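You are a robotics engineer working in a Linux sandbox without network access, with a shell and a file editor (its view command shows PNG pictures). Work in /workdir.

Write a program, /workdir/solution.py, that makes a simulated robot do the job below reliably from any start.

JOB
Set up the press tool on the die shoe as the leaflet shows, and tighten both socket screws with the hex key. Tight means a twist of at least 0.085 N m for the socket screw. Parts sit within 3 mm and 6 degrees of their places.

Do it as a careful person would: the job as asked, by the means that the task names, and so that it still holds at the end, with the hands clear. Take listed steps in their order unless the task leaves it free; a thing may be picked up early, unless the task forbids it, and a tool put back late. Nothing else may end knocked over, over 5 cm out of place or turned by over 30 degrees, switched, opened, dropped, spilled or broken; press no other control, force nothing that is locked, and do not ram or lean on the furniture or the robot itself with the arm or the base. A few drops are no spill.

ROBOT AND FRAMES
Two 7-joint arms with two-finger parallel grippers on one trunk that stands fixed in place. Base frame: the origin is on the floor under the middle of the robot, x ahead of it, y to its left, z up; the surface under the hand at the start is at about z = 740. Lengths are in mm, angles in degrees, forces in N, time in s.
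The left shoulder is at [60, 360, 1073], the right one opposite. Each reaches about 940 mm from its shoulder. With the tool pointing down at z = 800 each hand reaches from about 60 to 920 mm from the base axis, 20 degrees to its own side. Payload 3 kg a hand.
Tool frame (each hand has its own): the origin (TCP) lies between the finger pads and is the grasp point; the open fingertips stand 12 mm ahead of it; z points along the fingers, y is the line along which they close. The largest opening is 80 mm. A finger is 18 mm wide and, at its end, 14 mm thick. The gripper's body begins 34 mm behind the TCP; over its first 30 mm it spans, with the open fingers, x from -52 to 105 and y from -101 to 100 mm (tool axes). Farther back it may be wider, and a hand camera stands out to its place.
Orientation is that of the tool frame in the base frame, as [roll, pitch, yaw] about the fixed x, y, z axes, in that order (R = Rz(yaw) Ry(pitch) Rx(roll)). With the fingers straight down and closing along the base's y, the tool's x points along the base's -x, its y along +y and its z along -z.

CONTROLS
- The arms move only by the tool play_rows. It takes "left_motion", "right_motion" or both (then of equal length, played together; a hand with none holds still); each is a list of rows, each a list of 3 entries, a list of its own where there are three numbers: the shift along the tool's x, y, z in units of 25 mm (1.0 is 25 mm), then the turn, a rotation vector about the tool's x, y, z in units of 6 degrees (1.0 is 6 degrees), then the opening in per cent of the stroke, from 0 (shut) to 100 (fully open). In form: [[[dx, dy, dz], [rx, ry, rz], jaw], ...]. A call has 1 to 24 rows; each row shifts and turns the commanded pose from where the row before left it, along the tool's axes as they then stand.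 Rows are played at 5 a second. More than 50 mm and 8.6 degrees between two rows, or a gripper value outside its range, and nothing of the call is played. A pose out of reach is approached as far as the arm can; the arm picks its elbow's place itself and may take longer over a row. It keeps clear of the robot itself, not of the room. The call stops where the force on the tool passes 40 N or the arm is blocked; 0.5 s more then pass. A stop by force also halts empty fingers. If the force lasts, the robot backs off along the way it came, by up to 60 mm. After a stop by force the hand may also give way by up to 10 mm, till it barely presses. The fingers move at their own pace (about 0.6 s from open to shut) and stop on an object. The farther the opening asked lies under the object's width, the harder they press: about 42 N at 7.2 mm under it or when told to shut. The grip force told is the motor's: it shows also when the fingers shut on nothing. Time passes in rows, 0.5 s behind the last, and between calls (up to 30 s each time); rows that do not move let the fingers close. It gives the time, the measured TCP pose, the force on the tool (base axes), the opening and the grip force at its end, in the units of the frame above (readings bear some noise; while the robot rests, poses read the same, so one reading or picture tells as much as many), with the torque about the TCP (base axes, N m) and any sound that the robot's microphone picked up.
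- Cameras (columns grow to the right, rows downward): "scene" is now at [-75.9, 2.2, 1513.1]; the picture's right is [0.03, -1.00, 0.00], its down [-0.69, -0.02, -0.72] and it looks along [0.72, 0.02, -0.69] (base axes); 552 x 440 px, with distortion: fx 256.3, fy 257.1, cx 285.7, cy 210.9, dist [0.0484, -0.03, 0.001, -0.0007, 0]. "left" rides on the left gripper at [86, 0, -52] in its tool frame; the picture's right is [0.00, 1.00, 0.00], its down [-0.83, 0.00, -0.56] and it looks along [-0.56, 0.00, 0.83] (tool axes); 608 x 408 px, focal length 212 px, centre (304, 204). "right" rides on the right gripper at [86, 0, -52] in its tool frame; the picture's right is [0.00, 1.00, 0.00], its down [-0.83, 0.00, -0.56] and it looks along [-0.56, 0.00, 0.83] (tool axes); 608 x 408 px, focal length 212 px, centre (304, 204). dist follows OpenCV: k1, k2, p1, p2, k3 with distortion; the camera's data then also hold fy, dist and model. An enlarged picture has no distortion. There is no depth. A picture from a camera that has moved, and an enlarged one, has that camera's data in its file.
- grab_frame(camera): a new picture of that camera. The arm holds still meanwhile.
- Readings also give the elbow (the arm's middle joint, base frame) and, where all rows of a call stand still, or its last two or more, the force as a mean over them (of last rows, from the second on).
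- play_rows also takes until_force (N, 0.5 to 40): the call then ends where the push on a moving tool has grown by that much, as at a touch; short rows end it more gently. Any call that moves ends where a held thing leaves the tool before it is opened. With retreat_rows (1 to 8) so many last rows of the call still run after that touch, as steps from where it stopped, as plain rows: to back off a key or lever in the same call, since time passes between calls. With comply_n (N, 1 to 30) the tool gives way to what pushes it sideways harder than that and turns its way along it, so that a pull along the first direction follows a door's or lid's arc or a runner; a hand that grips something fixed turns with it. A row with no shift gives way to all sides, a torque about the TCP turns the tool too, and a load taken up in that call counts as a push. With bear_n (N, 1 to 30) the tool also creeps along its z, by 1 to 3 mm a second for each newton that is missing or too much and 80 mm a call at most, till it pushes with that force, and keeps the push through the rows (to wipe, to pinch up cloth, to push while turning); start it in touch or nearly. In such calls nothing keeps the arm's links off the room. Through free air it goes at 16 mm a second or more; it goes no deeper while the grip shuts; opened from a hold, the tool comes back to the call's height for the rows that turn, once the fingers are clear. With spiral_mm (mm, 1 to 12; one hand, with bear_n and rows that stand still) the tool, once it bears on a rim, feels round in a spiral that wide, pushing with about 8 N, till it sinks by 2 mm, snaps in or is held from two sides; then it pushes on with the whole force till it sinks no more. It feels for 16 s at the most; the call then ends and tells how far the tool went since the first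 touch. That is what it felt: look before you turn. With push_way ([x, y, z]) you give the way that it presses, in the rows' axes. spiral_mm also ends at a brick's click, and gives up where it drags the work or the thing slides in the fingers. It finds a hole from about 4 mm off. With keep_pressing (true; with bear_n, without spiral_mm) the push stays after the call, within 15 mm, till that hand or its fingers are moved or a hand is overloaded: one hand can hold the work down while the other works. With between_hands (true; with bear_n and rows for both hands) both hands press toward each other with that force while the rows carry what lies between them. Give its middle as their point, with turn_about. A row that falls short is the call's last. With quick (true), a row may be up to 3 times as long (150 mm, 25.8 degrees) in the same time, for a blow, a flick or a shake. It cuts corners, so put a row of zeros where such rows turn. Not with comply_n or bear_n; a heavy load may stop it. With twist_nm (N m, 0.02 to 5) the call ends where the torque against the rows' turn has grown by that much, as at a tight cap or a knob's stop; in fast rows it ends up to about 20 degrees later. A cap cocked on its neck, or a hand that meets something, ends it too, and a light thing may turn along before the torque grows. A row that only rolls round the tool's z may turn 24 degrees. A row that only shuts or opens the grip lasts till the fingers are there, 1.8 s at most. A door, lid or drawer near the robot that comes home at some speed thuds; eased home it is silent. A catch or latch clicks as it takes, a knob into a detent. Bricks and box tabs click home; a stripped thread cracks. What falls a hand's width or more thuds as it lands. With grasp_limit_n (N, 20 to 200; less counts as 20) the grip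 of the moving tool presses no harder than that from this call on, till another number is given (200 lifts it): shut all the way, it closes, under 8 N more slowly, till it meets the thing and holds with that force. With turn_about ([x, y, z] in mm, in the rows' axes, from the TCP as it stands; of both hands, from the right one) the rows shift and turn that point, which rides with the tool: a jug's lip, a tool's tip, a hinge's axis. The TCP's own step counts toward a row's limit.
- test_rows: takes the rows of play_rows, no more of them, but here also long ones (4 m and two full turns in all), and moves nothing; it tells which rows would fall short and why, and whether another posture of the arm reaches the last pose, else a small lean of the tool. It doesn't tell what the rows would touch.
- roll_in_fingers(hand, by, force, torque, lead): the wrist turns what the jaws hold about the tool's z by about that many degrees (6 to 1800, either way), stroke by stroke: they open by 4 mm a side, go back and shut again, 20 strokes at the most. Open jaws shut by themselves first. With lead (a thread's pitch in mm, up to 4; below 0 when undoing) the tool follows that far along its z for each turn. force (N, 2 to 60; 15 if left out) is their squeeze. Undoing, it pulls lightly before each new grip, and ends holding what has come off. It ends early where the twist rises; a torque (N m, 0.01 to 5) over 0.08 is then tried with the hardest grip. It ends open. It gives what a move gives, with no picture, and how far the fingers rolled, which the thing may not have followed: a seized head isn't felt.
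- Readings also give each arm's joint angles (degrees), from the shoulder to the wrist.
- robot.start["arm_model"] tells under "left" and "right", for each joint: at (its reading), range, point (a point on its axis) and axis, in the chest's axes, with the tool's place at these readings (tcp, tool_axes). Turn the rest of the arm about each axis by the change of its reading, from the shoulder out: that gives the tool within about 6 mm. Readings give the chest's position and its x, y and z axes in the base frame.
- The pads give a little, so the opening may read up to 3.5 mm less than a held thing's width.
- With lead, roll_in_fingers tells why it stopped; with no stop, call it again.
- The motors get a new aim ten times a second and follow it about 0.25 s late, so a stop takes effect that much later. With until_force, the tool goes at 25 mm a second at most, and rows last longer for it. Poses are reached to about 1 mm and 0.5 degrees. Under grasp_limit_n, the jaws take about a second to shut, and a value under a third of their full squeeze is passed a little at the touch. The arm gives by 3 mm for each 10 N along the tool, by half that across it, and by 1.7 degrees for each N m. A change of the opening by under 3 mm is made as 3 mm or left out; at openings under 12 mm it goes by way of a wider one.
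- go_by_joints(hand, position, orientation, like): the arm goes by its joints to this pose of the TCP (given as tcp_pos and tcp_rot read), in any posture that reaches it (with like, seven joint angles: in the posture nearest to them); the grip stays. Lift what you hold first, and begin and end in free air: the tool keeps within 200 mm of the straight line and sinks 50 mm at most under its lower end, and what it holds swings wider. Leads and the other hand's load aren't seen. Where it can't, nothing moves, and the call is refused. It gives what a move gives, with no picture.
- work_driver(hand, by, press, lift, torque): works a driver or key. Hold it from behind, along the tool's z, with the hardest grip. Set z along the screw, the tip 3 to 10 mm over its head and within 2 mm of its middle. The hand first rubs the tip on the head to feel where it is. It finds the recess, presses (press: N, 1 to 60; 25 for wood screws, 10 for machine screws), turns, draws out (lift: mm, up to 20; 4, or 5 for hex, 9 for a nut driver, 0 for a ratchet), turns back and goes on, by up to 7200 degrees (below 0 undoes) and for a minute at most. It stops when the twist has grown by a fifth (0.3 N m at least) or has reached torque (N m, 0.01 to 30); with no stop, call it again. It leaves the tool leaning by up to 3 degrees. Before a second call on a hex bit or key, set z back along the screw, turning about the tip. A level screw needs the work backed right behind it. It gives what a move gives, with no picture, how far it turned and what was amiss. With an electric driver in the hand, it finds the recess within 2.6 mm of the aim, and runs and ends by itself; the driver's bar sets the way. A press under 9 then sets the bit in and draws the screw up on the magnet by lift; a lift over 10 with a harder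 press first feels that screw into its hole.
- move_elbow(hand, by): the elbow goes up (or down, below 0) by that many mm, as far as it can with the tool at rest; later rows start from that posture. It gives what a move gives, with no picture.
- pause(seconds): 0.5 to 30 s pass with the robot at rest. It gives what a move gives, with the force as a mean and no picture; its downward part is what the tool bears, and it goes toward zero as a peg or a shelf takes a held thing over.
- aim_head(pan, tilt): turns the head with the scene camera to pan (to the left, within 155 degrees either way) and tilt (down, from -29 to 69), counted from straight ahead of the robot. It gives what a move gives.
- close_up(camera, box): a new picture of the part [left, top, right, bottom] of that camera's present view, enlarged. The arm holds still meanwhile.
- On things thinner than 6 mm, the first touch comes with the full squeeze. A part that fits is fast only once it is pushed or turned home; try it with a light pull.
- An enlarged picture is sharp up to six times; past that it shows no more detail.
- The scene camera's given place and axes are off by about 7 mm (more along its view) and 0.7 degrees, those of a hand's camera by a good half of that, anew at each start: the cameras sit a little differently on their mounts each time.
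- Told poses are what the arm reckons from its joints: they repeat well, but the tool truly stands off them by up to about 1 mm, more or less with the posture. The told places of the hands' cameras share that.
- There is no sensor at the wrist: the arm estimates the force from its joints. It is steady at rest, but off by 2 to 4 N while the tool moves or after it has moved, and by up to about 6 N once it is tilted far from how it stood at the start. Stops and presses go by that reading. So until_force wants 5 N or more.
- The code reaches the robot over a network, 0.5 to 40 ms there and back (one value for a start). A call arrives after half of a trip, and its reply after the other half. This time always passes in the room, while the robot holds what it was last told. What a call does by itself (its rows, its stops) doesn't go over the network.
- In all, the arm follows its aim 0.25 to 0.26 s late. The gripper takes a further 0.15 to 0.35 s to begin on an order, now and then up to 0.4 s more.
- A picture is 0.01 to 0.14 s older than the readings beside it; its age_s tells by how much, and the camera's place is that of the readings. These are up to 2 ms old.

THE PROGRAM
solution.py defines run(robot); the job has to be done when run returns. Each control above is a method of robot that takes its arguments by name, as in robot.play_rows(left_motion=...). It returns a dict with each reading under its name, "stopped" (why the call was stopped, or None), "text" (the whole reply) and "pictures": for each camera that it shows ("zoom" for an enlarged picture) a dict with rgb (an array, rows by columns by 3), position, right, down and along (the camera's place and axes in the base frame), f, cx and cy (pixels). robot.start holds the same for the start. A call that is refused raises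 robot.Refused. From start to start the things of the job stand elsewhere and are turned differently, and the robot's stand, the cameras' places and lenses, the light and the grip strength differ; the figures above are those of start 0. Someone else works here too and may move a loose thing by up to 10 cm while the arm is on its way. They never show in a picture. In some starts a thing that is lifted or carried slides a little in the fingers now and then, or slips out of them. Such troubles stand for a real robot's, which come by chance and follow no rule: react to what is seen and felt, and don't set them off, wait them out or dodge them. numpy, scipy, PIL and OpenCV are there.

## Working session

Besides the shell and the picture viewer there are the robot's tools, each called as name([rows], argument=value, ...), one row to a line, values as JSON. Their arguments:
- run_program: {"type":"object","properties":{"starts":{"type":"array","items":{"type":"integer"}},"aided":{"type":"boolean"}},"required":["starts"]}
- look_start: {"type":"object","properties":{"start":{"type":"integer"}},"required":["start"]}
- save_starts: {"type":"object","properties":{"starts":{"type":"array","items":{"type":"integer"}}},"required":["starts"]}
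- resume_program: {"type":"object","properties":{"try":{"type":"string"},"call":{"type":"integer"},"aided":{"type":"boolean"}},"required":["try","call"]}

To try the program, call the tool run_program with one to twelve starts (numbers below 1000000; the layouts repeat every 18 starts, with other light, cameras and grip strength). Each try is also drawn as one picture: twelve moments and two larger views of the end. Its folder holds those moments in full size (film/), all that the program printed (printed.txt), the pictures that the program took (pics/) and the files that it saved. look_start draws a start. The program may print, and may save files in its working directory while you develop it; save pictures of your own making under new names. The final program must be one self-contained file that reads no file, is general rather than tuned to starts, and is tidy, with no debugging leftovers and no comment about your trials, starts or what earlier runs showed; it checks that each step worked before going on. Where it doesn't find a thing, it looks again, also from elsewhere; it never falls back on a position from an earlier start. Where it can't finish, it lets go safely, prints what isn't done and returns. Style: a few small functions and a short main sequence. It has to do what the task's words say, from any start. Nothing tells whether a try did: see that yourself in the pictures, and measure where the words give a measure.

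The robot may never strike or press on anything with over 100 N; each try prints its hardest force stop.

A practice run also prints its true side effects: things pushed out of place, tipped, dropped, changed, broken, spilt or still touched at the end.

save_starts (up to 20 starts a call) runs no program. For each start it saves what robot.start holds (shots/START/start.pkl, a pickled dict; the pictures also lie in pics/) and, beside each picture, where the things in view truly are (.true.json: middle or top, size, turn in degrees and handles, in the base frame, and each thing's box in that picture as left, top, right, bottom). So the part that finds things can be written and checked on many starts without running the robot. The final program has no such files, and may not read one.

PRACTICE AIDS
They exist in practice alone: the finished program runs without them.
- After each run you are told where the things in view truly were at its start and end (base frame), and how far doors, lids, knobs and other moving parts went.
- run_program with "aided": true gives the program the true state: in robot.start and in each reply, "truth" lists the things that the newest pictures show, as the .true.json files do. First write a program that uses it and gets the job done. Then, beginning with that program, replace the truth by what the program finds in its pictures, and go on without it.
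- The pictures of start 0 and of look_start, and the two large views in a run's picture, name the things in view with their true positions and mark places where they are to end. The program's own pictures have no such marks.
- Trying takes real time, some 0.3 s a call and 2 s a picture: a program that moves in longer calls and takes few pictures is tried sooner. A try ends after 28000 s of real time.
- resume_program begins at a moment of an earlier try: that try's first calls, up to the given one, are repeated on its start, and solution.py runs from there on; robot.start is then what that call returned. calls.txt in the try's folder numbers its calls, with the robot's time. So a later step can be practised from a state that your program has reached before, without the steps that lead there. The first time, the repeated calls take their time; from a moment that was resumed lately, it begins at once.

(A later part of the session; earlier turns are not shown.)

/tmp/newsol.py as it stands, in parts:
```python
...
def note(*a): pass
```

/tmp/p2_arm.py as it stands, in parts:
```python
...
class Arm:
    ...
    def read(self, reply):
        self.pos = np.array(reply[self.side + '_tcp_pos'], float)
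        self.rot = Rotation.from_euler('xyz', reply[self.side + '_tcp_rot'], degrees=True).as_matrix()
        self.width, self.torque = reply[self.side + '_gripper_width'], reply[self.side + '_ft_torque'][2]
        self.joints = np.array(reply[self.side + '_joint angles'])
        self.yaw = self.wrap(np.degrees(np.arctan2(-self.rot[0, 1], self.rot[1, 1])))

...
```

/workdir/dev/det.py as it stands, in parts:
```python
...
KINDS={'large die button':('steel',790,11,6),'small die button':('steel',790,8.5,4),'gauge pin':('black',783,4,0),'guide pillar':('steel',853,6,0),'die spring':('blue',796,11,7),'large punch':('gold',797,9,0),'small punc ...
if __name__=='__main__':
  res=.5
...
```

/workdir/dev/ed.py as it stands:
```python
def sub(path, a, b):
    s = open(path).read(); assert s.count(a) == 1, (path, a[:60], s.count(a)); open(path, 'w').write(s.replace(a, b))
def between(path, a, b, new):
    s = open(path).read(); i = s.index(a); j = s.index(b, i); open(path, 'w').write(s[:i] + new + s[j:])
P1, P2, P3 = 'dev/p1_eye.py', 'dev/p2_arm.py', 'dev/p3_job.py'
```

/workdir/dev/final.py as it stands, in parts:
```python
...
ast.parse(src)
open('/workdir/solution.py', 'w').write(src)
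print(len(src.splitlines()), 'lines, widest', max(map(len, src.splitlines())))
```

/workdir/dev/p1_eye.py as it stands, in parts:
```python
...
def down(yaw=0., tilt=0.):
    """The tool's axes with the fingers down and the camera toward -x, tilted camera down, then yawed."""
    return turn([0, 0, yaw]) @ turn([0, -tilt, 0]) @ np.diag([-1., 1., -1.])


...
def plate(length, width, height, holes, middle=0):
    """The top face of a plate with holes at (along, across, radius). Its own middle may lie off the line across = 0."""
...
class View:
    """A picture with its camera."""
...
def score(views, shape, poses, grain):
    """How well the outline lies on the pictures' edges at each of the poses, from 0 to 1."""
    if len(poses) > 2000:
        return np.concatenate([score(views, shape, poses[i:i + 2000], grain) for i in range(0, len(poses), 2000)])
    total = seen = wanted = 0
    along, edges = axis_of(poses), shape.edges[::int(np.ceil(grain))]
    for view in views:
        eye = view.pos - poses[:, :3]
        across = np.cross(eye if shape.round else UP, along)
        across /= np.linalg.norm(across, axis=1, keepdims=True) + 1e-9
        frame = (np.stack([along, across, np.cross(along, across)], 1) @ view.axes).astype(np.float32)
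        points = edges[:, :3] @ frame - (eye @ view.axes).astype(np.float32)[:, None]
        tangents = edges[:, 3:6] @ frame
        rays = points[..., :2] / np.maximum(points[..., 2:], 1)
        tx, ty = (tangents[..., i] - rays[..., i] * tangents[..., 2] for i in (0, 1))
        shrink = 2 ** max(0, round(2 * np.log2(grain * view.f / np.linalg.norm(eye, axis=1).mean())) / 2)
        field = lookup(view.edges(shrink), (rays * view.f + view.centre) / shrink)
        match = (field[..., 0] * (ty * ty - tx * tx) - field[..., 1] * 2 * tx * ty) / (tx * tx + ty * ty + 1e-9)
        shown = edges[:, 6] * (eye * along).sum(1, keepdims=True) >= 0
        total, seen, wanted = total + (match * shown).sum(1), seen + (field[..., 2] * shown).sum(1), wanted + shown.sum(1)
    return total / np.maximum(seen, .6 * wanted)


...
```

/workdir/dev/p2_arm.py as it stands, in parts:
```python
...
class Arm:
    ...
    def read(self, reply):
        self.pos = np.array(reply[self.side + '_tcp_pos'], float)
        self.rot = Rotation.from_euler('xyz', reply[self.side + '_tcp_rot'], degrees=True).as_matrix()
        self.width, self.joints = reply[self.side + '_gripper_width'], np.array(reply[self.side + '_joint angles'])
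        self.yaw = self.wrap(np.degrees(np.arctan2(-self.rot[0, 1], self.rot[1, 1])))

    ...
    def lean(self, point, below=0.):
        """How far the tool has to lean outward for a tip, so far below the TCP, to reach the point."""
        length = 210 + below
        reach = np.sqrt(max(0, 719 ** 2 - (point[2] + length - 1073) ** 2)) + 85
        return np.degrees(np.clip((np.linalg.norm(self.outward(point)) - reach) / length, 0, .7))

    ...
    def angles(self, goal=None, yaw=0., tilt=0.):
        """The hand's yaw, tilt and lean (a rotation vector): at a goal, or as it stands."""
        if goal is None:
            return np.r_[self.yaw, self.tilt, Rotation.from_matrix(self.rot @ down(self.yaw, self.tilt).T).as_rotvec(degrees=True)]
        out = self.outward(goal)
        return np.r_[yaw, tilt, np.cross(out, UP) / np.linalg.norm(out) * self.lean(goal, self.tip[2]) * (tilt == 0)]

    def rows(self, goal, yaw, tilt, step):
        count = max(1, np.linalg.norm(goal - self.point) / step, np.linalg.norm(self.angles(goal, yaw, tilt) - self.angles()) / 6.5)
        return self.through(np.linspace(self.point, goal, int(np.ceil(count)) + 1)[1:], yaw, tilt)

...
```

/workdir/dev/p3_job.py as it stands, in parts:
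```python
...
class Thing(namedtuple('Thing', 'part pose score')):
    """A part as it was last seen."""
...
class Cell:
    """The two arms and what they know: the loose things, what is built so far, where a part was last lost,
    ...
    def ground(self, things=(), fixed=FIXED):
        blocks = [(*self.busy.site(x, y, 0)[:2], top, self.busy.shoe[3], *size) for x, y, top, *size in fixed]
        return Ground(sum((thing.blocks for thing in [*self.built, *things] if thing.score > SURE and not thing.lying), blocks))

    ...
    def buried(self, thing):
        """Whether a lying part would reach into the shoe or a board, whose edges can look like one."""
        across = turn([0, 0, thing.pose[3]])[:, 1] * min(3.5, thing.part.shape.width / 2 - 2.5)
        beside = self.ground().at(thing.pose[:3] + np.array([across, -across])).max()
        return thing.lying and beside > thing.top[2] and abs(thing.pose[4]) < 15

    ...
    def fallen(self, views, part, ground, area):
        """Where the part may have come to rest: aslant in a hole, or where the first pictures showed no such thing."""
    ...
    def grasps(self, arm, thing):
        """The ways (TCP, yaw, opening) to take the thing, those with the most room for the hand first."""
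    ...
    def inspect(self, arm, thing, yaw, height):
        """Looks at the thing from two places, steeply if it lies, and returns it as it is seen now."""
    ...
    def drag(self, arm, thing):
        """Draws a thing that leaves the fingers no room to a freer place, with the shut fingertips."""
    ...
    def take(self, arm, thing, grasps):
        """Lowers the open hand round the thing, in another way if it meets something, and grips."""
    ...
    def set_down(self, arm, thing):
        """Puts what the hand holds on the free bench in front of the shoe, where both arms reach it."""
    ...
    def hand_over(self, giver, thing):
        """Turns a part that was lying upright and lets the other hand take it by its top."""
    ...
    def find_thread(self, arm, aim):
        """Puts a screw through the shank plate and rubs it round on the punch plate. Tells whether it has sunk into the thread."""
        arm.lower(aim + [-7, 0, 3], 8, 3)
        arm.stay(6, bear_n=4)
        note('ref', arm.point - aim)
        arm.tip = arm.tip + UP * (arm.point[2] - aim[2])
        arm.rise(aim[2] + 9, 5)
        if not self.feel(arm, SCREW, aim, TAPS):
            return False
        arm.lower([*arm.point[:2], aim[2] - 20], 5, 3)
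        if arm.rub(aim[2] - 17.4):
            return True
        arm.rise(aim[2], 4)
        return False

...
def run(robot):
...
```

```bash
cd /workdir; python3 - <<'EOF'
exec(open('dev/ed.py').read())
sub(P2, "            return np.r_[self.yaw, self.tilt, Rotation.from_matrix(self.rot @ down(self.yaw, self.tilt).T).as_rotvec(degrees=True)]\n",
 "            lean = Rotation.from_matrix(self.rot @ down(self.yaw, self.tilt).T)\n            return np.r_[self.yaw, self.tilt, lean.as_rotvec(degrees=True)]\n")
sub(P2, "        count = max(1, np.linalg.norm(goal - self.point) / step, np.linalg.norm(self.angles(goal, yaw, tilt) - self.angles()) / 6.5)\n",
 "        swing = np.linalg.norm(self.angles(goal, yaw, tilt) - self.angles())\n        count = max(1, np.linalg.norm(goal - self.point) / step, swing / 6.5)\n")
sub(P3, "Puts a screw through the shank plate and rubs it round on the punch plate. Tells whether it has sunk into the thread.", "Touches the shank plate for its height, puts the screw through it, and tells whether it has sunk into the thread.")
EOF
python3 dev/final.py; cat > dev/smoke.py <<'EOF'
import sys, importlib.util, numpy as np, pickle, cv2
from scipy.spatial.transform import Rotation as R
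def load(src,name):
    p=f'/tmp/{name}.py'; open(p,'w').write(src+'\ndef note(*a): pass\n'); s=importlib.util.spec_from_file_location(name,p); m=importlib.util.module_from_spec(s); s.loader.exec_module(m); return m
old=load(''.join(open(f'/workdir/dev/bak/{sys.argv[1]}/{p}').read() for p in ('p1_eye.py','p2_arm.py','p3_job.py')),'oldsol'); new=load(open('/workdir/solution.py').read(),'newsol')
L=pickle.load(open('/workdir/runs/053_start203/log.pkl','rb')); PIC=[d for d in L[:-1] if 'survey' in d['tag']]
class Fake:
    class Refused(Exception): pass
    def __init__(s): s.p={'left':np.array([560.,480,1030]),'right':np.array([600.,-260,1030])}; s.r={k:np.diag([-1.,1,-1]) for k in s.p}; s.log=[]; s.start=s.rep()
    def rep(s):
        d={'stopped':None}
        for k in s.p: d.update({k+'_tcp_pos':s.p[k].copy(),k+'_tcp_rot':R.from_matrix(s.r[k]).as_euler('xyz',degrees=True),k+'_gripper_width':30.,k+'_ft_torque':[0,0,0],k+'_joint angles':[0]*7})
        return d
    def play_rows(s,**kw):
        for k in s.p:
            for a,b,j in kw.get(k+'_motion',[]): s.p[k]=s.p[k]+s.r[k]@np.array(a)*25; s.r[k]=s.r[k]@R.from_rotvec(np.array(b)*6,degrees=True).as_matrix()
        s.log.append(np.r_[s.p['left'],s.p['right']]); return s.rep()
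    def close_up(s,camera,box):
        d=PIC[9]; return {'pictures':{'zoom':dict(rgb=cv2.imdecode(d['rgb'],1),right=d['axes'][:,0],down=d['axes'][:,1],along=d['axes'][:,2],f=d['f'],cx=d['centre'][0],cy=d['centre'][1])}}
def go(m):
    f=Fake(); c=m.Cell(f); out=[]
    for a in c.arms: a.shoe=np.array([688,-30,768,90.])
    V=[m.View(cv2.imdecode(d['rgb'],1),d['pos'],d['axes'],d['f'],d['centre']) for d in PIC]
    c.first_views={-30+y:V[:4] for y in (240,0,-235)}
    for part,pose in (m.PIN,[640,-150,744,10,0]),(m.STRIPPER,[600,100,742.5,70,0]),(m.PILLAR,[560,-100,746,50,0]),(m.FALLEN_KEY,[560,-60,748,130,2]):
        t=m.Thing(part,np.array(pose,float),.5)
        for fn in (lambda:c.drag(c.right,t),lambda:out.append(c.inspect(c.right,t,0,800).pose),lambda:out.append(c.buried(t)),lambda:c.take(c.right,t,c.grasps(c.right,t)),lambda:c.set_down(c.right,t),lambda:c.take(c.right,t,c.grasps(c.right,t)),lambda:t.lying and c.hand_over(c.right,t),c.let_go):
            try: fn()
            except m.Trouble as e: print(e,end='; ')
    c.built=[m.Thing(m.SCREW,np.array([688,-30+y,836,0,90.]),1.) for y in (41,-41)]
    out+=[t.pose for p in (m.HANDLE,m.PIN) for t in c.fallen(V[8:12],p,c.ground(),(np.array([650,-265.]),np.array([180,140])))]
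    print(); return np.concatenate([np.ravel(x) for x in f.log+out])
a,b=go(old),go(new); print(a.shape,b.shape,a.shape==b.shape and abs(a-b).max())
new.run(Fake())
EOF
time python3 dev/smoke.py c11; grep -n "#" solution.py | cut -c1-150
```

```text
1140 lines, widest 130
the gauge pin does not show in the right hand; the guide pillar does not show in the right hand; 
the gauge pin does not show in the right hand; the guide pillar does not show in the right hand; 
(964,) (964,) 0.0
Not finished: the die shoe is not in sight. Steps left: fit the small die button, fit the small die button, fit the large die button, fit the gauge pin, fit the gauge pin, fit the guide pillar, fit the guide pillar, fit the stripper plate, fit the die spring, fit the die spring, fit the punch plate, fit the small punch, fit the small punch, fit the large punch, fit the shank plate, fit the socket screw, fit the socket screw, tighten the screws.
17:BOARD, SHOE_TOP = BENCH + 26, BENCH + 28    # the tops of the parts board and of the die shoe
18:CLEAR = BENCH + 142                         # with the TCP this high, the hand passes over everything
19:SOCKET = 4.6                                # how deep the key goes into a screw head
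20:SURE, LIKELY = .28, .2                      # the least score of a thing that is really there, and of one worth a try
21:# Colours against the picture's median: log red/green, log blue/green, log green.
48:# ---- Outlines: rows of edge point (along, across, facing), its tangent, and the end from which it shows (0: any)
50:Shape = namedtuple('Shape', 'length width height round grain edges slope', defaults=[0])    # slope: its pitch when it lies flat
115:# ---- Seeing
273:# ---- The parts. hold: how much of the top the fingers take; sunk: how deep it stands in its holder; mouth and foot:
274:# the heights over the shoe where its foot meets its guide and where it ends; hole: that guide's radius
300:# The key when it lies on its side, from the middle of its handle along its shaft.
304:# The held key from its tip: the end of the shaft, and the far edge of the handle, which tells how low it hangs.
310:# What is fixed, as (x, y, top, length along y, width): the shoe, the two boards, the plates' rests and the shoe's bolts.
314:# The room behind them in which the leaflet may stand; it leans back by 30 degrees.
317:ANGLES = [half + angle for half in (0, 180) for angle in (0, -15, 15, -30, 30, -45, 45, 90)]    # of the fingers to a lying part
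324:# ---- Moving
531:# ---- The job
643:            return [key._replace(score=.6 * key.score) for key in keys]    # the plates' edges half fit its plain outline
803:        centred = thing.upright or thing.part is SHANK_PLATE    # by the groove in the pads
955:            if part in PUNCHES:    # its tip may stand beside the stripper plate's hole
995:            if part in (SCREW, *PUNCHES):    # it has missed the hole in the plate below/tmp/oldsol.py:367: UserWarning: Gimbal lock detected. Setting third angle to zero since it is not possible to uniquely determine all angles.
  reply = self.robot.play_rows(**{self.side + '_motion': rows[i:i + 24]}, **options)
/tmp/newsol.py:374: UserWarning: Gimbal lock detected. Setting third angle to zero since it is not possible to uniquely determine all angles.
  reply = self.robot.play_rows(**{self.side + '_motion': rows[i:i + 24]}, **options)

real	0m24.704s
user	0m24.835s
sys	0m0.272s
```

```bash
cd /workdir; mkdir -p dev/bak/c12; cp dev/p?_*.py solution.py dev/bak/c12/; md5sum solution.py
```

```text
11fcd365a85d8655d4a5a2f40d0eef63  solution.py
```

run_program(starts=[300,301,302,303,304,305,309,312,316,317])

```text
start 300: the program ran to its end; ended at 1539 s after 892 calls; force stops 1, the hardest at 40 N; side effects: none; picture: runs/055_start300/film.png
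truly, at the start (base frame, mm): large die button middle [652.0, -233.0, 778.0], turned 47.0 degrees; large punch middle [611.0, -208.0, 771.0], turned -90.0 degrees; small die button middle [571.0, -111.0, 778.0], turned 145.0 degrees; small punch middle [611.0, -98.0, 771.0], turned -90.0 degrees; small die button middle [651.0, -121.0, 778.0], turned -86.0 degrees; small punch middle [611.0, -153.0, 771.0], turned -90.0 degrees; guide pillar middle [767.0, -153.0, 800.0], turned -90.0 degrees; gauge pin middle [533.0, -263.0, 764.0], turned -90.0 degrees; die spring middle [711.0, -119.0, 781.0], turned -146.0 degrees; guide pillar middle [767.0, -208.0, 800.0], turned -90.0 degrees; gauge pin middle [611.0, -263.0, 764.0], turned -90.0 degrees; die spring middle [650.0, -160.0, 781.0], turned -83.0 degrees; stripper plate middle [653.0, 310.0, 764.0], turned -90.0 degrees; punch plate middle [568.0, 310.0, 767.0], turned -90.0 degrees; shank plate middle [738.0, 310.0, 778.0], turned -90.0 degrees; socket screw middle [689.0, -208.0, 766.0], turned -90.0 degrees
truly, at the end (base frame, mm): large die button middle [688.0, 70.0, 766.0], turned 38.0 degrees; large punch middle [688.0, 70.0, 806.0], turned -95.0 degrees; small die button middle [688.0, 96.0, 766.0], turned 165.0 degrees; small punch middle [688.0, 44.0, 806.0], turned -90.0 degrees; small die button middle [688.0, 44.0, 766.0], turned -86.0 degrees; small punch middle [688.0, 96.0, 806.0], turned -95.0 degrees; guide pillar middle [687.0, 12.0, 800.0], turned -99.0 degrees; die spring middle [688.0, 13.0, 798.0], turned -146.0 degrees; guide pillar middle [689.0, 128.0, 800.0], turned -87.0 degrees; gauge pin middle [728.0, 115.0, 773.0], turned -84.0 degrees; die spring middle [689.0, 128.0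, 798.0], turned -115.0 degrees; stripper plate middle [688.0, 70.0, 781.0], turned -90.0 degrees; punch plate middle [688.0, 70.0, 818.0], turned -91.0 degrees; shank plate middle [687.0, 70.0, 848.0], turned -91.0 degrees; socket screw middle [689.0, 111.0, 830.0], turned 175.0 degrees; socket screw middle [688.0, 29.0, 830.0], turned -170.0 degrees
The press tool is set up and both screws are tight.

start 301: the program ran to its end; ended at 1359 s after 793 calls; force stops 0; side effects: none; picture: runs/055_start301/film.png
truly, at the start (base frame, mm): large die button middle [650.0, -184.0, 778.0], turned 171.0 degrees; large punch middle [611.0, -258.0, 771.0], turned -90.0 degrees; small die button middle [532.0, -188.0, 778.0], turned -92.0 degrees; small punch middle [611.0, -148.0, 771.0], turned -90.0 degrees; small die button middle [699.0, -160.0, 778.0], turned -25.0 degrees; small punch middle [611.0, -203.0, 771.0], turned -90.0 degrees; guide pillar middle [767.0, -203.0, 800.0], turned -90.0 degrees; gauge pin middle [533.0, -313.0, 764.0], turned -90.0 degrees; die spring middle [743.0, -154.0, 781.0], turned 96.0 degrees; guide pillar middle [767.0, -258.0, 800.0], turned -90.0 degrees; gauge pin middle [611.0, -313.0, 764.0], turned -90.0 degrees; die spring middle [573.0, -198.0, 781.0], turned -55.0 degrees; stripper plate middle [653.0, 260.0, 764.0], turned -90.0 degrees; punch plate middle [568.0, 260.0, 767.0], turned -90.0 degrees; shank plate middle [738.0, 260.0, 778.0], turned -90.0 degrees; socket screw middle [689.0, -258.0, 766.0], turned -90.0 degrees
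truly, at the end (base frame, mm): large die button middle [688.0, 20.0, 766.0], turned -179.0 degrees; large punch middle [688.0, 21.0, 806.0], turned -80.0 degrees; small die button middle [688.0, 46.0, 766.0], turned -123.0 degrees; small punch middle [687.0, -5.0, 806.0], turned -85.0 degrees; small die button middle [688.0, -6.0, 766.0], turned 42.0 degrees; small punch middle [689.0, 47.0, 806.0], turned -75.0 degrees; guide pillar middle [687.0, -38.0, 800.0], turned -101.0 degrees; die spring middle [689.0, 79.0, 798.0], turned 98.0 degrees; guide pillar middle [689.0, 79.0, 800.0], turned -101.0 degrees; gauge pin middle [728.0, 65.0, 773.0], turned -180.0 degrees; die spring middle [687.0, -37.0, 798.0], turned -92.0 degrees; stripper plate middle [688.0, 21.0, 780.0], turned -90.0 degrees; punch plate middle [688.0, 21.0, 818.0], turned -92.0 degrees; shank plate middle [687.0, 21.0, 848.0], turned -92.0 degrees; socket screw middle [687.0, -20.0, 830.0], turned -145.0 degrees; socket screw middle [689.0, 62.0, 830.0], turned 137.0 degrees
The press tool is set up and both screws are tight.

start 302: the program ran to its end; ended at 1792 s after 961 calls; force stops 0; side effects: none; picture: runs/055_start302/film.png
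truly, at the start (base frame, mm): large die button middle [698.0, -184.0, 778.0], turned -83.0 degrees; large punch middle [611.0, -258.0, 771.0], turned -90.0 degrees; small die button middle [578.0, -181.0, 778.0], turned 58.0 degrees; small punch middle [611.0, -148.0, 771.0], turned -90.0 degrees; small die button middle [642.0, -315.0, 778.0], turned -161.0 degrees; small punch middle [611.0, -203.0, 771.0], turned -90.0 degrees; guide pillar middle [767.0, -203.0, 800.0], turned -90.0 degrees; die spring middle [731.0, -273.0, 781.0], turned -105.0 degrees; guide pillar middle [767.0, -258.0, 800.0], turned -90.0 degrees; gauge pin middle [611.0, -313.0, 764.0], turned -90.0 degrees; die spring middle [576.0, -307.0, 781.0], turned -51.0 degrees; stripper plate middle [653.0, 260.0, 764.0], turned -90.0 degrees; punch plate middle [568.0, 260.0, 767.0], turned -90.0 degrees; shank plate middle [738.0, 260.0, 778.0], turned -90.0 degrees; socket screw middle [689.0, -258.0, 766.0], turned -90.0 degrees; socket screw middle [689.0, -313.0, 766.0], turned -90.0 degrees
truly, at the end (base frame, mm): large die button middle [688.0, 20.0, 766.0], turned -103.0 degrees; large punch middle [688.0, 21.0, 806.0], turned -101.0 degrees; small die button middle [688.0, 46.0, 766.0], turned 18.0 degrees; small punch middle [688.0, -5.0, 806.0], turned -92.0 degrees; small die button middle [688.0, -6.0, 766.0], turned 54.0 degrees; small punch middle [689.0, 47.0, 806.0], turned -92.0 degrees; guide pillar middle [688.0, -38.0, 800.0], turned -89.0 degrees; die spring middle [688.0, -37.0, 798.0], turned -114.0 degrees; guide pillar middle [689.0, 78.0, 800.0], turned -79.0 degrees; gauge pin middle [728.0, -25.0, 773.0], turned 121.0 degrees; die spring middle [689.0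, 79.0, 798.0], turned -148.0 degrees; stripper plate middle [688.0, 20.0, 780.0], turned -91.0 degrees; punch plate middle [688.0, 21.0, 818.0], turned -91.0 degrees; shank plate middle [689.0, 21.0, 848.0], turned -92.0 degrees; socket screw middle [687.0, -20.0, 830.0], turned -157.0 degrees; socket screw middle [689.0, 62.0, 830.0], turned -156.0 degrees
small die button: it slipped out of the fingers; looking again
small die button: the fingers did not get the small die button; looking again
die spring: it slipped out of the fingers; looking again
The press tool is set up and both screws are tight.

start 303: the program ran to its end; ended at 1443 s after 815 calls; force stops 0; side effects: none; picture: runs/055_start303/film.png
truly, at the start (base frame, mm): large die button middle [648.0, -262.0, 778.0], turned -114.0 degrees; large punch middle [561.0, -358.0, 771.0], turned -90.0 degrees; small die button middle [706.0, -255.0, 778.0], turned -177.0 degrees; small punch middle [561.0, -248.0, 771.0], turned -90.0 degrees; small die button middle [518.0, -295.0, 778.0], turned -148.0 degrees; small punch middle [561.0, -303.0, 771.0], turned -90.0 degrees; guide pillar middle [717.0, -303.0, 800.0], turned -90.0 degrees; gauge pin middle [483.0, -413.0, 764.0], turned -90.0 degrees; die spring middle [505.0, -251.0, 781.0], turned 14.0 degrees; guide pillar middle [717.0, -358.0, 800.0], turned -90.0 degrees; gauge pin middle [561.0, -413.0, 764.0], turned -90.0 degrees; die spring middle [510.0, -375.0, 781.0], turned 137.0 degrees; stripper plate middle [603.0, 160.0, 764.0], turned -90.0 degrees; punch plate middle [518.0, 160.0, 767.0], turned -90.0 degrees; shank plate middle [688.0, 160.0, 778.0], turned -90.0 degrees; socket screw middle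 [639.0, -358.0, 766.0], turned -90.0 degrees
truly, at the end (base frame, mm): large die button middle [638.0, -80.0, 766.0], turned -114.0 degrees; large punch middle [638.0, -79.0, 806.0], turned -91.0 degrees; small die button middle [638.0, -106.0, 766.0], turned -147.0 degrees; small punch middle [638.0, -105.0, 806.0], turned -91.0 degrees; small die button middle [638.0, -54.0, 766.0], turned -174.0 degrees; small punch middle [638.0, -53.0, 806.0], turned -92.0 degrees; guide pillar middle [637.0, -138.0, 800.0], turned -87.0 degrees; die spring middle [638.0, -138.0, 798.0], turned 14.0 degrees; guide pillar middle [639.0, -22.0, 800.0], turned -86.0 degrees; gauge pin middle [678.0, -125.0, 773.0], turned -179.0 degrees; die spring middle [639.0, -22.0, 798.0], turned 135.0 degrees; stripper plate middle [638.0, -80.0, 780.0], turned -91.0 degrees; punch plate middle [638.0, -79.0, 818.0], turned -91.0 degrees; shank plate middle [638.0, -80.0, 848.0], turned -92.0 degrees; socket screw middle [637.0, -120.0, 830.0], turned -168.0 degrees; socket screw middle [639.0, -38.0, 830.0], turned 115.0 degrees
stripper plate: the fingers did not get the stripper plate; looking again
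The press tool is set up and both screws are tight.

start 304: the program ran to its end; ended at 1480 s after 865 calls; force stops 0; side effects: none; picture: runs/055_start304/film.png
truly, at the start (base frame, mm): large die button middle [575.0, -180.0, 778.0], turned -83.0 degrees; large punch middle [611.0, -258.0, 771.0], turned -90.0 degrees; small die button middle [576.0, -298.0, 778.0], turned 109.0 degrees; small punch middle [611.0, -148.0, 771.0], turned -90.0 degrees; small die button middle [649.0, -213.0, 778.0], turned -66.0 degrees; small punch middle [611.0, -203.0, 771.0], turned -90.0 degrees; guide pillar middle [767.0, -203.0, 800.0], turned -90.0 degrees; gauge pin middle [533.0, -313.0, 764.0], turned -90.0 degrees; die spring middle [551.0, -250.0, 781.0], turned -153.0 degrees; guide pillar middle [767.0, -258.0, 800.0], turned -90.0 degrees; gauge pin middle [611.0, -313.0, 764.0], turned -90.0 degrees; die spring middle [700.0, -193.0, 781.0], turned 120.0 degrees; stripper plate middle [653.0, 260.0, 764.0], turned -90.0 degrees; punch plate middle [570.0, 260.0, 767.0], turned -89.0 degrees; shank plate middle [738.0, 260.0, 778.0], turned -90.0 degrees; socket screw middle [689.0, -258.0, 766.0], turned -90.0 degrees
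truly, at the end (base frame, mm): large die button middle [688.0, 20.0, 766.0], turned -83.0 degrees; large punch middle [688.0, 21.0, 806.0], turned -92.0 degrees; small die button middle [688.0, -6.0, 766.0], turned 107.0 degrees; small punch middle [688.0, -5.0, 806.0], turned -93.0 degrees; small die button middle [688.0, 46.0, 766.0], turned -95.0 degrees; small punch middle [689.0, 47.0, 806.0], turned -90.0 degrees; guide pillar middle [689.0, 78.0, 800.0], turned -79.0 degrees; gauge pin middle [728.0, 65.0, 773.0], turned 179.0 degrees; die spring middle [688.0, -37.0, 798.0], turned -153.0 degrees; guide pillar middle [687.0, -37.0, 800.0], turned -91.0 degrees; gauge pin middle [728.0, -25.0, 773.0], turned 179.0 degrees; die spring middle [689.0, 79.0, 798.0], turned 119.0 degrees; stripper plate middle [688.0, 20.0, 780.0], turned -91.0 degrees; punch plate middle [688.0, 21.0, 818.0], turned -91.0 degrees; shank plate middle [689.0, 20.0, 848.0], turned -92.0 degrees; socket screw middle [687.0, -20.0, 830.0], turned -171.0 degrees
socket screw: it slipped out of the fingers; looking again
The press tool is set up and both screws are tight.

start 305: the program ran to its end; ended at 6083 s after 2754 calls; force stops 2, the hardest at 41 N; side effects: none; picture: runs/055_start305/film.png
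truly, at the start (base frame, mm): large die button middle [605.0, -158.0, 778.0], turned -90.0 degrees; large punch middle [661.0, -208.0, 771.0], turned -90.0 degrees; small die button middle [699.0, -193.0, 778.0], turned 134.0 degrees; small punch middle [661.0, -98.0, 771.0], turned -90.0 degrees; small die button middle [763.0, -179.0, 778.0], turned -3.0 degrees; small punch middle [661.0, -153.0, 771.0], turned -90.0 degrees; guide pillar middle [817.0, -153.0, 800.0], turned -90.0 degrees; gauge pin middle [583.0, -263.0, 764.0], turned -90.0 degrees; die spring middle [792.0, -93.0, 781.0], turned 9.0 degrees; guide pillar middle [817.0, -208.0, 800.0], turned -90.0 degrees; gauge pin middle [661.0, -263.0, 764.0], turned -90.0 degrees; die spring middle [616.0, -111.0, 781.0], turned -175.0 degrees; stripper plate middle [703.0, 310.0, 764.0], turned -90.0 degrees; punch plate middle [618.0, 310.0, 767.0], turned -90.0 degrees; shank plate middle [788.0, 310.0, 778.0], turned -90.0 degrees; socket screw middle [739.0, -208.0, 766.0], turned -90.0 degrees
truly, at the end (base frame, mm): large die button middle [738.0, 70.0, 766.0], turned -89.0 degrees; large punch middle [738.0, 71.0, 806.0], turned -93.0 degrees; small die button middle [738.0, 96.0, 766.0], turned -167.0 degrees; small punch middle [738.0, 44.0, 806.0], turned -79.0 degrees; small die button middle [738.0, 44.0, 766.0], turned -81.0 degrees; small punch middle [739.0, 97.0, 806.0], turned -97.0 degrees; guide pillar middle [737.0, 12.0, 800.0], turned -102.0 degrees; gauge pin middle [778.0, 25.0, 773.0], turned -8.0 degrees; die spring middle [739.0, 129.0, 798.0], turned 19.0 degrees; guide pillar middle [739.0, 128.0, 800.0], turned -102.0 degrees; gauge pin middle [778.0, 115.0, 773.0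], turned -91.0 degrees; die spring middle [737.0, 13.0, 798.0], turned 177.0 degrees; stripper plate middle [738.0, 71.0, 780.0], turned -91.0 degrees; punch plate middle [738.0, 70.0, 818.0], turned -91.0 degrees; shank plate middle [738.0, 71.0, 848.0], turned -92.0 degrees; socket screw middle [738.0, 29.0, 835.0], turned 142.0 degrees
socket screw: the socket screw does not go in; looking again
hex key: it slipped out of the fingers; trying again
hex key: the fingers did not get the hex key; trying again
hex key: the fingers did not get the hex key; trying again
hex key: the fingers did not get the hex key; trying again
hex key: the fingers did not get the hex key; trying again
hex key: the fingers did not get the hex key; trying again
hex key: the fingers did not get the hex key; trying again
hex key: the fingers did not get the hex key; trying again
hex key: the fingers did not get the hex key; trying again
hex key: the fingers did not get the hex key; trying again
hex key: the fingers did not get the hex key; trying again
hex key: the fingers did not get the hex key; trying again
hex key: the fingers did not get the hex key; trying again
hex key: the fingers did not get the hex key; trying again
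hex key: the fingers did not get the hex key; trying again
hex key: the fingers did not get the hex key; trying again
hex key: the fingers did not get the hex key; trying again
hex key: the fingers did not get the hex key; trying again
hex key: the fingers did not get the hex key; trying again
hex key: the fingers did not get the hex key; trying again
hex key: the fingers did not get the hex key; trying again
hex key: the fingers did not get the hex key; trying again
hex key: the fingers did not get the hex key; trying again
hex key: the fingers did not get the hex key; trying again
hex key: the fingers did not get the hex key; trying again
hex key: the fingers did not get the hex key; trying again
hex key: the fingers did not get the hex key; trying again
hex key: the fingers did not get the hex key; trying again
Not finished: the screws did not get tight. Steps left: tighten the screws.

start 309: the program ran to its end; ended at 2182 s after 1171 calls; force stops 0; side effects: none; picture: runs/055_start309/film.png
truly, at the start (base frame, mm): large die button middle [622.0, -315.0, 778.0], turned -25.0 degrees; large punch middle [661.0, -308.0, 771.0], turned -90.0 degrees; small die button middle [728.0, -195.0, 778.0], turned -3.0 degrees; small punch middle [661.0, -198.0, 771.0], turned -90.0 degrees; small die button middle [767.0, -231.0, 778.0], turned -115.0 degrees; small punch middle [661.0, -253.0, 771.0], turned -90.0 degrees; guide pillar middle [817.0, -253.0, 800.0], turned -90.0 degrees; gauge pin middle [583.0, -363.0, 764.0], turned -90.0 degrees; die spring middle [706.0, -268.0, 781.0], turned 18.0 degrees; guide pillar middle [817.0, -308.0, 800.0], turned -90.0 degrees; gauge pin middle [661.0, -363.0, 764.0], turned -90.0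 degrees; die spring middle [778.0, -290.0, 781.0], turned -177.0 degrees; stripper plate middle [703.0, 210.0, 764.0], turned -90.0 degrees; punch plate middle [618.0, 210.0, 767.0], turned -90.0 degrees; shank plate middle [788.0, 210.0, 778.0], turned -90.0 degrees; socket screw middle [739.0, -308.0, 766.0], turned -90.0 degrees
truly, at the end (base frame, mm): large die button middle [738.0, -30.0, 766.0], turned 12.0 degrees; large punch middle [737.0, -31.0, 806.0], turned -90.0 degrees; small die button middle [738.0, -4.0, 766.0], turned -4.0 degrees; small punch middle [737.0, -56.0, 806.0], turned -91.0 degrees; small die button middle [738.0, -56.0, 766.0], turned -167.0 degrees; small punch middle [738.0, -5.0, 806.0], turned -148.0 degrees; guide pillar middle [738.0, 28.0, 800.0], turned -11.0 degrees; gauge pin middle [778.0, -75.0, 773.0], turned -179.0 degrees; die spring middle [738.0, 28.0, 798.0], turned -114.0 degrees; guide pillar middle [737.0, -88.0, 800.0], turned -79.0 degrees; gauge pin middle [778.0, 15.0, 773.0], turned -179.0 degrees; die spring middle [737.0, -88.0, 798.0], turned -157.0 degrees; stripper plate middle [738.0, -31.0, 781.0], turned -91.0 degrees; punch plate middle [737.0, -31.0, 818.0], turned -91.0 degrees; shank plate middle [738.0, -31.0, 848.0], turned -91.0 degrees; socket screw middle [738.0, 10.0, 830.0], turned -90.0 degrees
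guide pillar: it slipped out of the fingers; looking again
guide pillar: it slipped out of the fingers; looking again
guide pillar: it slipped out of the fingers; looking again
die spring: it slipped out of the fingers; looking again
small punch: it slipped out of the fingers; looking again
socket screw: it slipped out of the fingers; looking again
The press tool is set up and both screws are tight.

start 312: the program ran to its end; ended at 1487 s after 846 calls; force stops 0; side effects: none; picture: runs/055_start312/film.png
truly, at the start (base frame, mm): large die button middle [589.0, -265.0, 778.0], turned -166.0 degrees; large punch middle [661.0, -258.0, 771.0], turned -90.0 degrees; small die button middle [782.0, -163.0, 778.0], turned -42.0 degrees; small punch middle [661.0, -148.0, 771.0], turned -90.0 degrees; small die button middle [620.0, -214.0, 778.0], turned -34.0 degrees; small punch middle [661.0, -203.0, 771.0], turned -90.0 degrees; guide pillar middle [817.0, -203.0, 800.0], turned -90.0 degrees; gauge pin middle [583.0, -313.0, 764.0], turned -90.0 degrees; die spring middle [731.0, -222.0, 781.0], turned 96.0 degrees; guide pillar middle [817.0, -258.0, 800.0], turned -90.0 degrees; gauge pin middle [661.0, -313.0, 764.0], turned -90.0 degrees; die spring middle [587.0, -157.0, 781.0], turned -75.0 degrees; stripper plate middle [703.0, 260.0, 764.0], turned -90.0 degrees; punch plate middle [618.0, 260.0, 767.0], turned -90.0 degrees; shank plate middle [788.0, 260.0, 778.0], turned -90.0 degrees; socket screw middle [739.0, -258.0, 766.0], turned -90.0 degrees
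truly, at the end (base frame, mm): large die button middle [738.0, 20.0, 766.0], turned -166.0 degrees; large punch middle [738.0, 20.0, 806.0], turned -90.0 degrees; small die button middle [738.0, 46.0, 766.0], turned -57.0 degrees; small punch middle [738.0, -6.0, 806.0], turned -97.0 degrees; small die button middle [738.0, -6.0, 766.0], turned -14.0 degrees; small punch middle [738.0, 46.0, 806.0], turned -96.0 degrees; guide pillar middle [738.0, -38.0, 800.0], turned -94.0 degrees; die spring middle [738.0, 78.0, 798.0], turned 97.0 degrees; guide pillar middle [738.0, 78.0, 800.0], turned -93.0 degrees; gauge pin middle [778.0, -25.0, 773.0], turned -180.0 degrees; die spring middle [737.0, -38.0, 798.0], turned -68.0 degrees; stripper plate middle [738.0, 20.0, 781.0], turned -90.0 degrees; punch plate middle [738.0, 20.0, 818.0], turned -90.0 degrees; shank plate middle [737.0, 20.0, 848.0], turned -91.0 degrees; socket screw middle [738.0, -21.0, 830.0], turned -156.0 degrees; socket screw middle [738.0, 61.0, 830.0], turned 130.0 degrees
punch plate: it slipped out of the fingers; looking again
The press tool is set up and both screws are tight.

start 316: the program ran to its end; ended at 1572 s after 861 calls; force stops 0; side effects: none; picture: runs/055_start316/film.png
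truly, at the start (base frame, mm): large die button middle [524.0, -400.0, 778.0], turned 59.0 degrees; large punch middle [561.0, -358.0, 771.0], turned -90.0 degrees; small die button middle [712.0, -248.0, 778.0], turned -3.0 degrees; small punch middle [561.0, -248.0, 771.0], turned -90.0 degrees; small die button middle [506.0, -319.0, 778.0], turned 137.0 degrees; small punch middle [561.0, -303.0, 771.0], turned -90.0 degrees; guide pillar middle [717.0, -303.0, 800.0], turned -90.0 degrees; gauge pin middle [483.0, -413.0, 764.0], turned -90.0 degrees; die spring middle [519.0, -259.0, 781.0], turned -168.0 degrees; guide pillar middle [717.0, -358.0, 800.0], turned -90.0 degrees; gauge pin middle [561.0, -413.0, 764.0], turned -90.0 degrees; die spring middle [675.0, -287.0, 781.0], turned -80.0 degrees; stripper plate middle [603.0, 160.0, 764.0], turned -90.0 degrees; punch plate middle [518.0, 160.0, 767.0], turned -90.0 degrees; shank plate middle [688.0, 160.0, 778.0], turned -90.0 degrees; socket screw middle [639.0, -358.0, 766.0], turned -90.0 degrees
truly, at the end (base frame, mm): large punch middle [638.0, -79.0, 806.0], turned -94.0 degrees; small die button middle [638.0, -106.0, 766.0], turned -4.0 degrees; small punch middle [639.0, -53.0, 806.0], turned -144.0 degrees; small die button middle [638.0, -54.0, 766.0], turned 136.0 degrees; small punch middle [637.0, -105.0, 806.0], turned -97.0 degrees; guide pillar middle [637.0, -137.0, 800.0], turned -102.0 degrees; die spring middle [637.0, -137.0, 798.0], turned -157.0 degrees; guide pillar middle [639.0, -22.0, 800.0], turned -79.0 degrees; die spring middle [639.0, -22.0, 798.0], turned -78.0 degrees; stripper plate middle [638.0, -80.0, 780.0], turned -91.0 degrees; punch plate middle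 [638.0, -79.0, 818.0], turned -92.0 degrees; shank plate middle [639.0, -79.0, 848.0], turned -92.0 degrees; socket screw middle [639.0, -38.0, 830.0], turned -135.0 degrees; socket screw middle [637.0, -120.0, 830.0], turned 145.0 degrees; t-handle hex key middle [718.0, -413.0, 797.0], turned 1.0 degrees; pin cap middle [598.0, 438.0, 758.0], turned -90.0 degrees
punch plate: it slipped out of the fingers; looking again
small punch: it slipped out of the fingers; looking again
shank plate: it slipped out of the fingers; looking again
The press tool is set up and both screws are tight.

start 317: the program ran to its end; ended at 1371 s after 779 calls; force stops 0; side effects: none; picture: runs/055_start317/film.png
truly, at the start (base frame, mm): large die button middle [605.0, -240.0, 778.0], turned -67.0 degrees; large punch middle [661.0, -258.0, 771.0], turned -90.0 degrees; small die button middle [589.0, -177.0, 778.0], turned -39.0 degrees; small punch middle [661.0, -148.0, 771.0], turned -90.0 degrees; small die button middle [631.0, -151.0, 778.0], turned -91.0 degrees; small punch middle [661.0, -203.0, 771.0], turned -90.0 degrees; guide pillar middle [817.0, -203.0, 800.0], turned -90.0 degrees; gauge pin middle [583.0, -313.0, 764.0], turned -90.0 degrees; die spring middle [716.0, -199.0, 781.0], turned 152.0 degrees; guide pillar middle [817.0, -258.0, 800.0], turned -90.0 degrees; gauge pin middle [661.0, -313.0, 764.0], turned -90.0 degrees; die spring middle [775.0, -174.0, 781.0], turned -14.0 degrees; stripper plate middle [703.0, 260.0, 764.0], turned -90.0 degrees; punch plate middle [618.0, 260.0, 767.0], turned -90.0 degrees; shank plate middle [788.0, 260.0, 778.0], turned -90.0 degrees; socket screw middle [739.0, -258.0, 766.0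], turned -90.0 degrees
truly, at the end (base frame, mm): large die button middle [738.0, 20.0, 766.0], turned -66.0 degrees; large punch middle [738.0, 19.0, 806.0], turned -94.0 degrees; small die button middle [738.0, -6.0, 766.0], turned -41.0 degrees; small punch middle [739.0, -6.0, 806.0], turned -99.0 degrees; small die button middle [738.0, 46.0, 766.0], turned -41.0 degrees; small punch middle [739.0, 45.0, 806.0], turned -101.0 degrees; guide pillar middle [738.0, -38.0, 800.0], turned -101.0 degrees; gauge pin middle [778.0, 65.0, 773.0], turned -91.0 degrees; die spring middle [739.0, -38.0, 798.0], turned 156.0 degrees; guide pillar middle [739.0, 78.0, 800.0], turned -79.0 degrees; gauge pin middle [778.0, -25.0, 773.0], turned 179.0 degrees; die spring middle [739.0, 78.0, 798.0], turned -12.0 degrees; stripper plate middle [739.0, 20.0, 780.0], turned -90.0 degrees; punch plate middle [738.0, 20.0, 818.0], turned -90.0 degrees; shank plate middle [739.0, 20.0, 848.0], turned -91.0 degrees; socket screw middle [738.0, -21.0, 830.0], turned 90.0 degrees
The press tool is set up and both screws are tight.
```

```bash
cd /workdir; md5sum solution.py; ls runs/055_start305 runs/055_start305/film; ls runs/055_start305/pics | wc -l; ls runs/055_start305/pics | sed -n '1,4p'; for s in 300 301 302 303 304 309 312 316 317; do echo -n "$s: "; ls runs/055_start$s/pics | grep -v json | tail -1; done; cat runs/055_start305/pics/$(ls runs/055_start305/pics | grep json | tail -1) | head -c 600
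```

```text
11fcd365a85d8655d4a5a2f40d0eef63  solution.py
runs/055_start305:
calls.txt
film
film.png
pics
printed.txt
solution.py

runs/055_start305/film:
00_0s.png
01_128s.png
02_259s.png
03_634s.png
04_969s.png
05_1473s.png
06_2018s.png
07_2935s.png
08_3429s.png
09_4231s.png
10_4951s.png
11_6083s.png
1560
000_left.json
000_left.png
000_right.json
000_right.png
300: 949_zoom.png
301: 848_zoom.png
302: 990_zoom.png
303: 871_zoom.png
304: 921_zoom.png
309: 998_zoom.png
312: 902_zoom.png
316: 918_zoom.png
317: 835_zoom.png
{"position": [804.0, 143.7, 1014.5], "right": [0.4225, -0.9063, -0.0178], "down": [-0.7874, -0.3766, 0.4881], "along": [-0.449, -0.1922, -0.8726], "f": 383.0, "cx": 313.9, "cy": 121.0, "age_s": 0.075}
```

View /workdir/runs/055_start305/film.png

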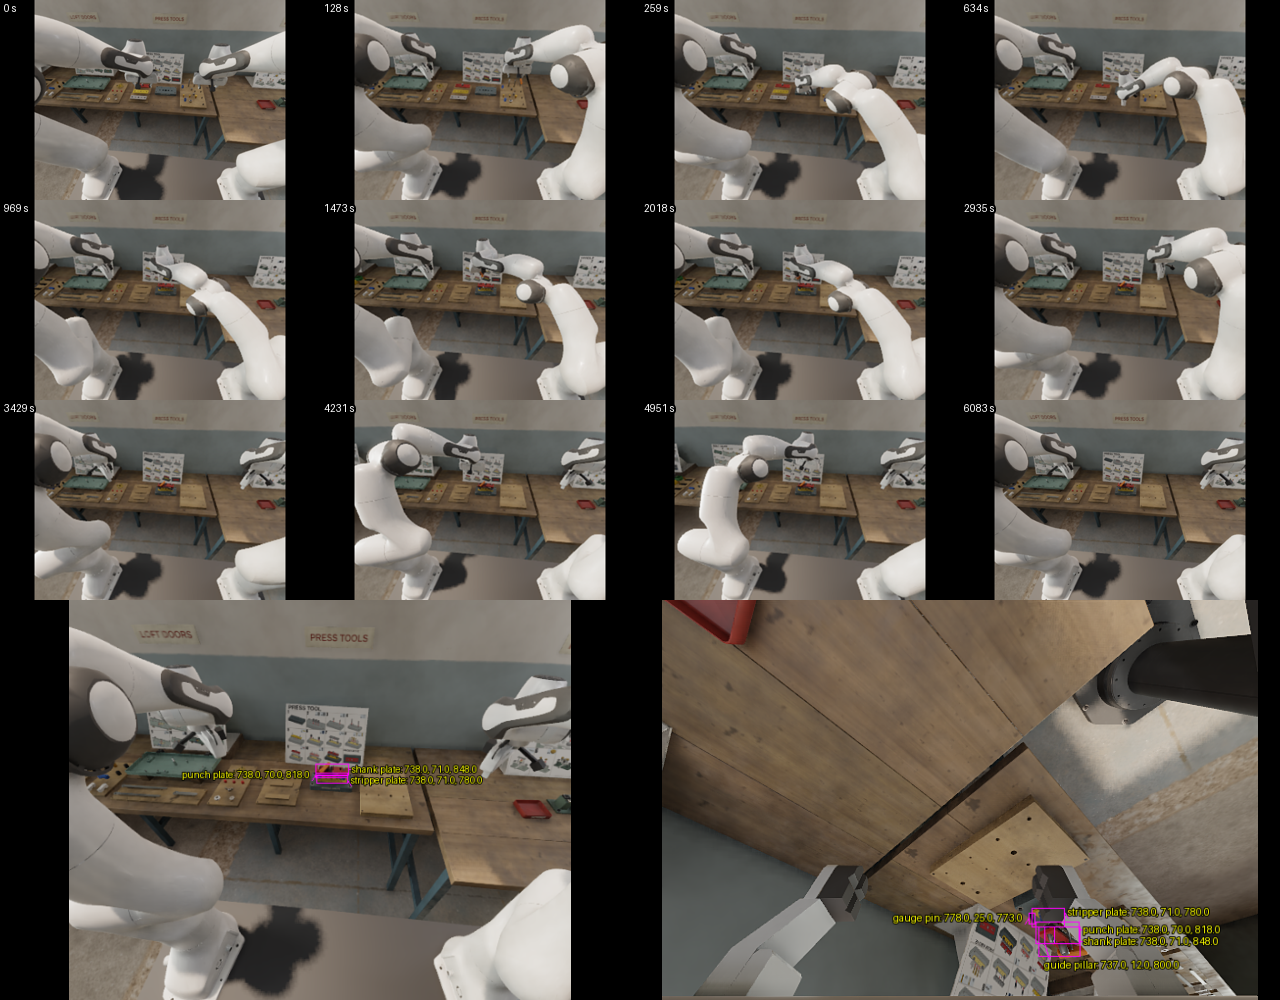

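```bash
cd /workdir; cat > dev/pm.py <<'EOF'
# pm.py out cols w run:idx ... (idx = position in the sorted zoom list, negative from the end)
import sys,glob,cv2,numpy as np,os
def zooms(run): return sorted(glob.glob(f'/workdir/runs/{run}/pics/*_zoom.png'),key=lambda p:int(os.path.basename(p).split('_')[0]))
if __name__=='__main__':
    out,cols,w=sys.argv[1],int(sys.argv[2]),int(sys.argv[3]); ims=[]
    for a in sys.argv[4:]:
        run,i=a.split(':'); p=zooms(run)[int(i)]; im=cv2.rotate(cv2.imread(p),cv2.ROTATE_180); s=min(w/im.shape[1],w*.75/im.shape[0]); im=cv2.resize(im,None,fx=s,fy=s,interpolation=cv2.INTER_AREA)
        cv2.putText(im,run[9:]+' '+os.path.basename(p)[:-9],(2,14),0,.5,(0,255,255),1); ims.append(im)
    h=max(i.shape[0] for i in ims); M=np.zeros((h*-(-len(ims)//cols),w*cols,3),np.uint8)
    for k,im in enumerate(ims): M[k//cols*h:k//cols*h+im.shape[0],k%cols*w:k%cols*w+im.shape[1]]=im
    cv2.imwrite(out,M)
EOF
python3 dev/pm.py /tmp/m.png 4 340 $(for s in 300 301 302 303 304 309 312 316 317; do echo 055_start$s:-1; done) 055_start305:-1 055_start305:-3 055_start305:-5
```

```text
(no output)
```

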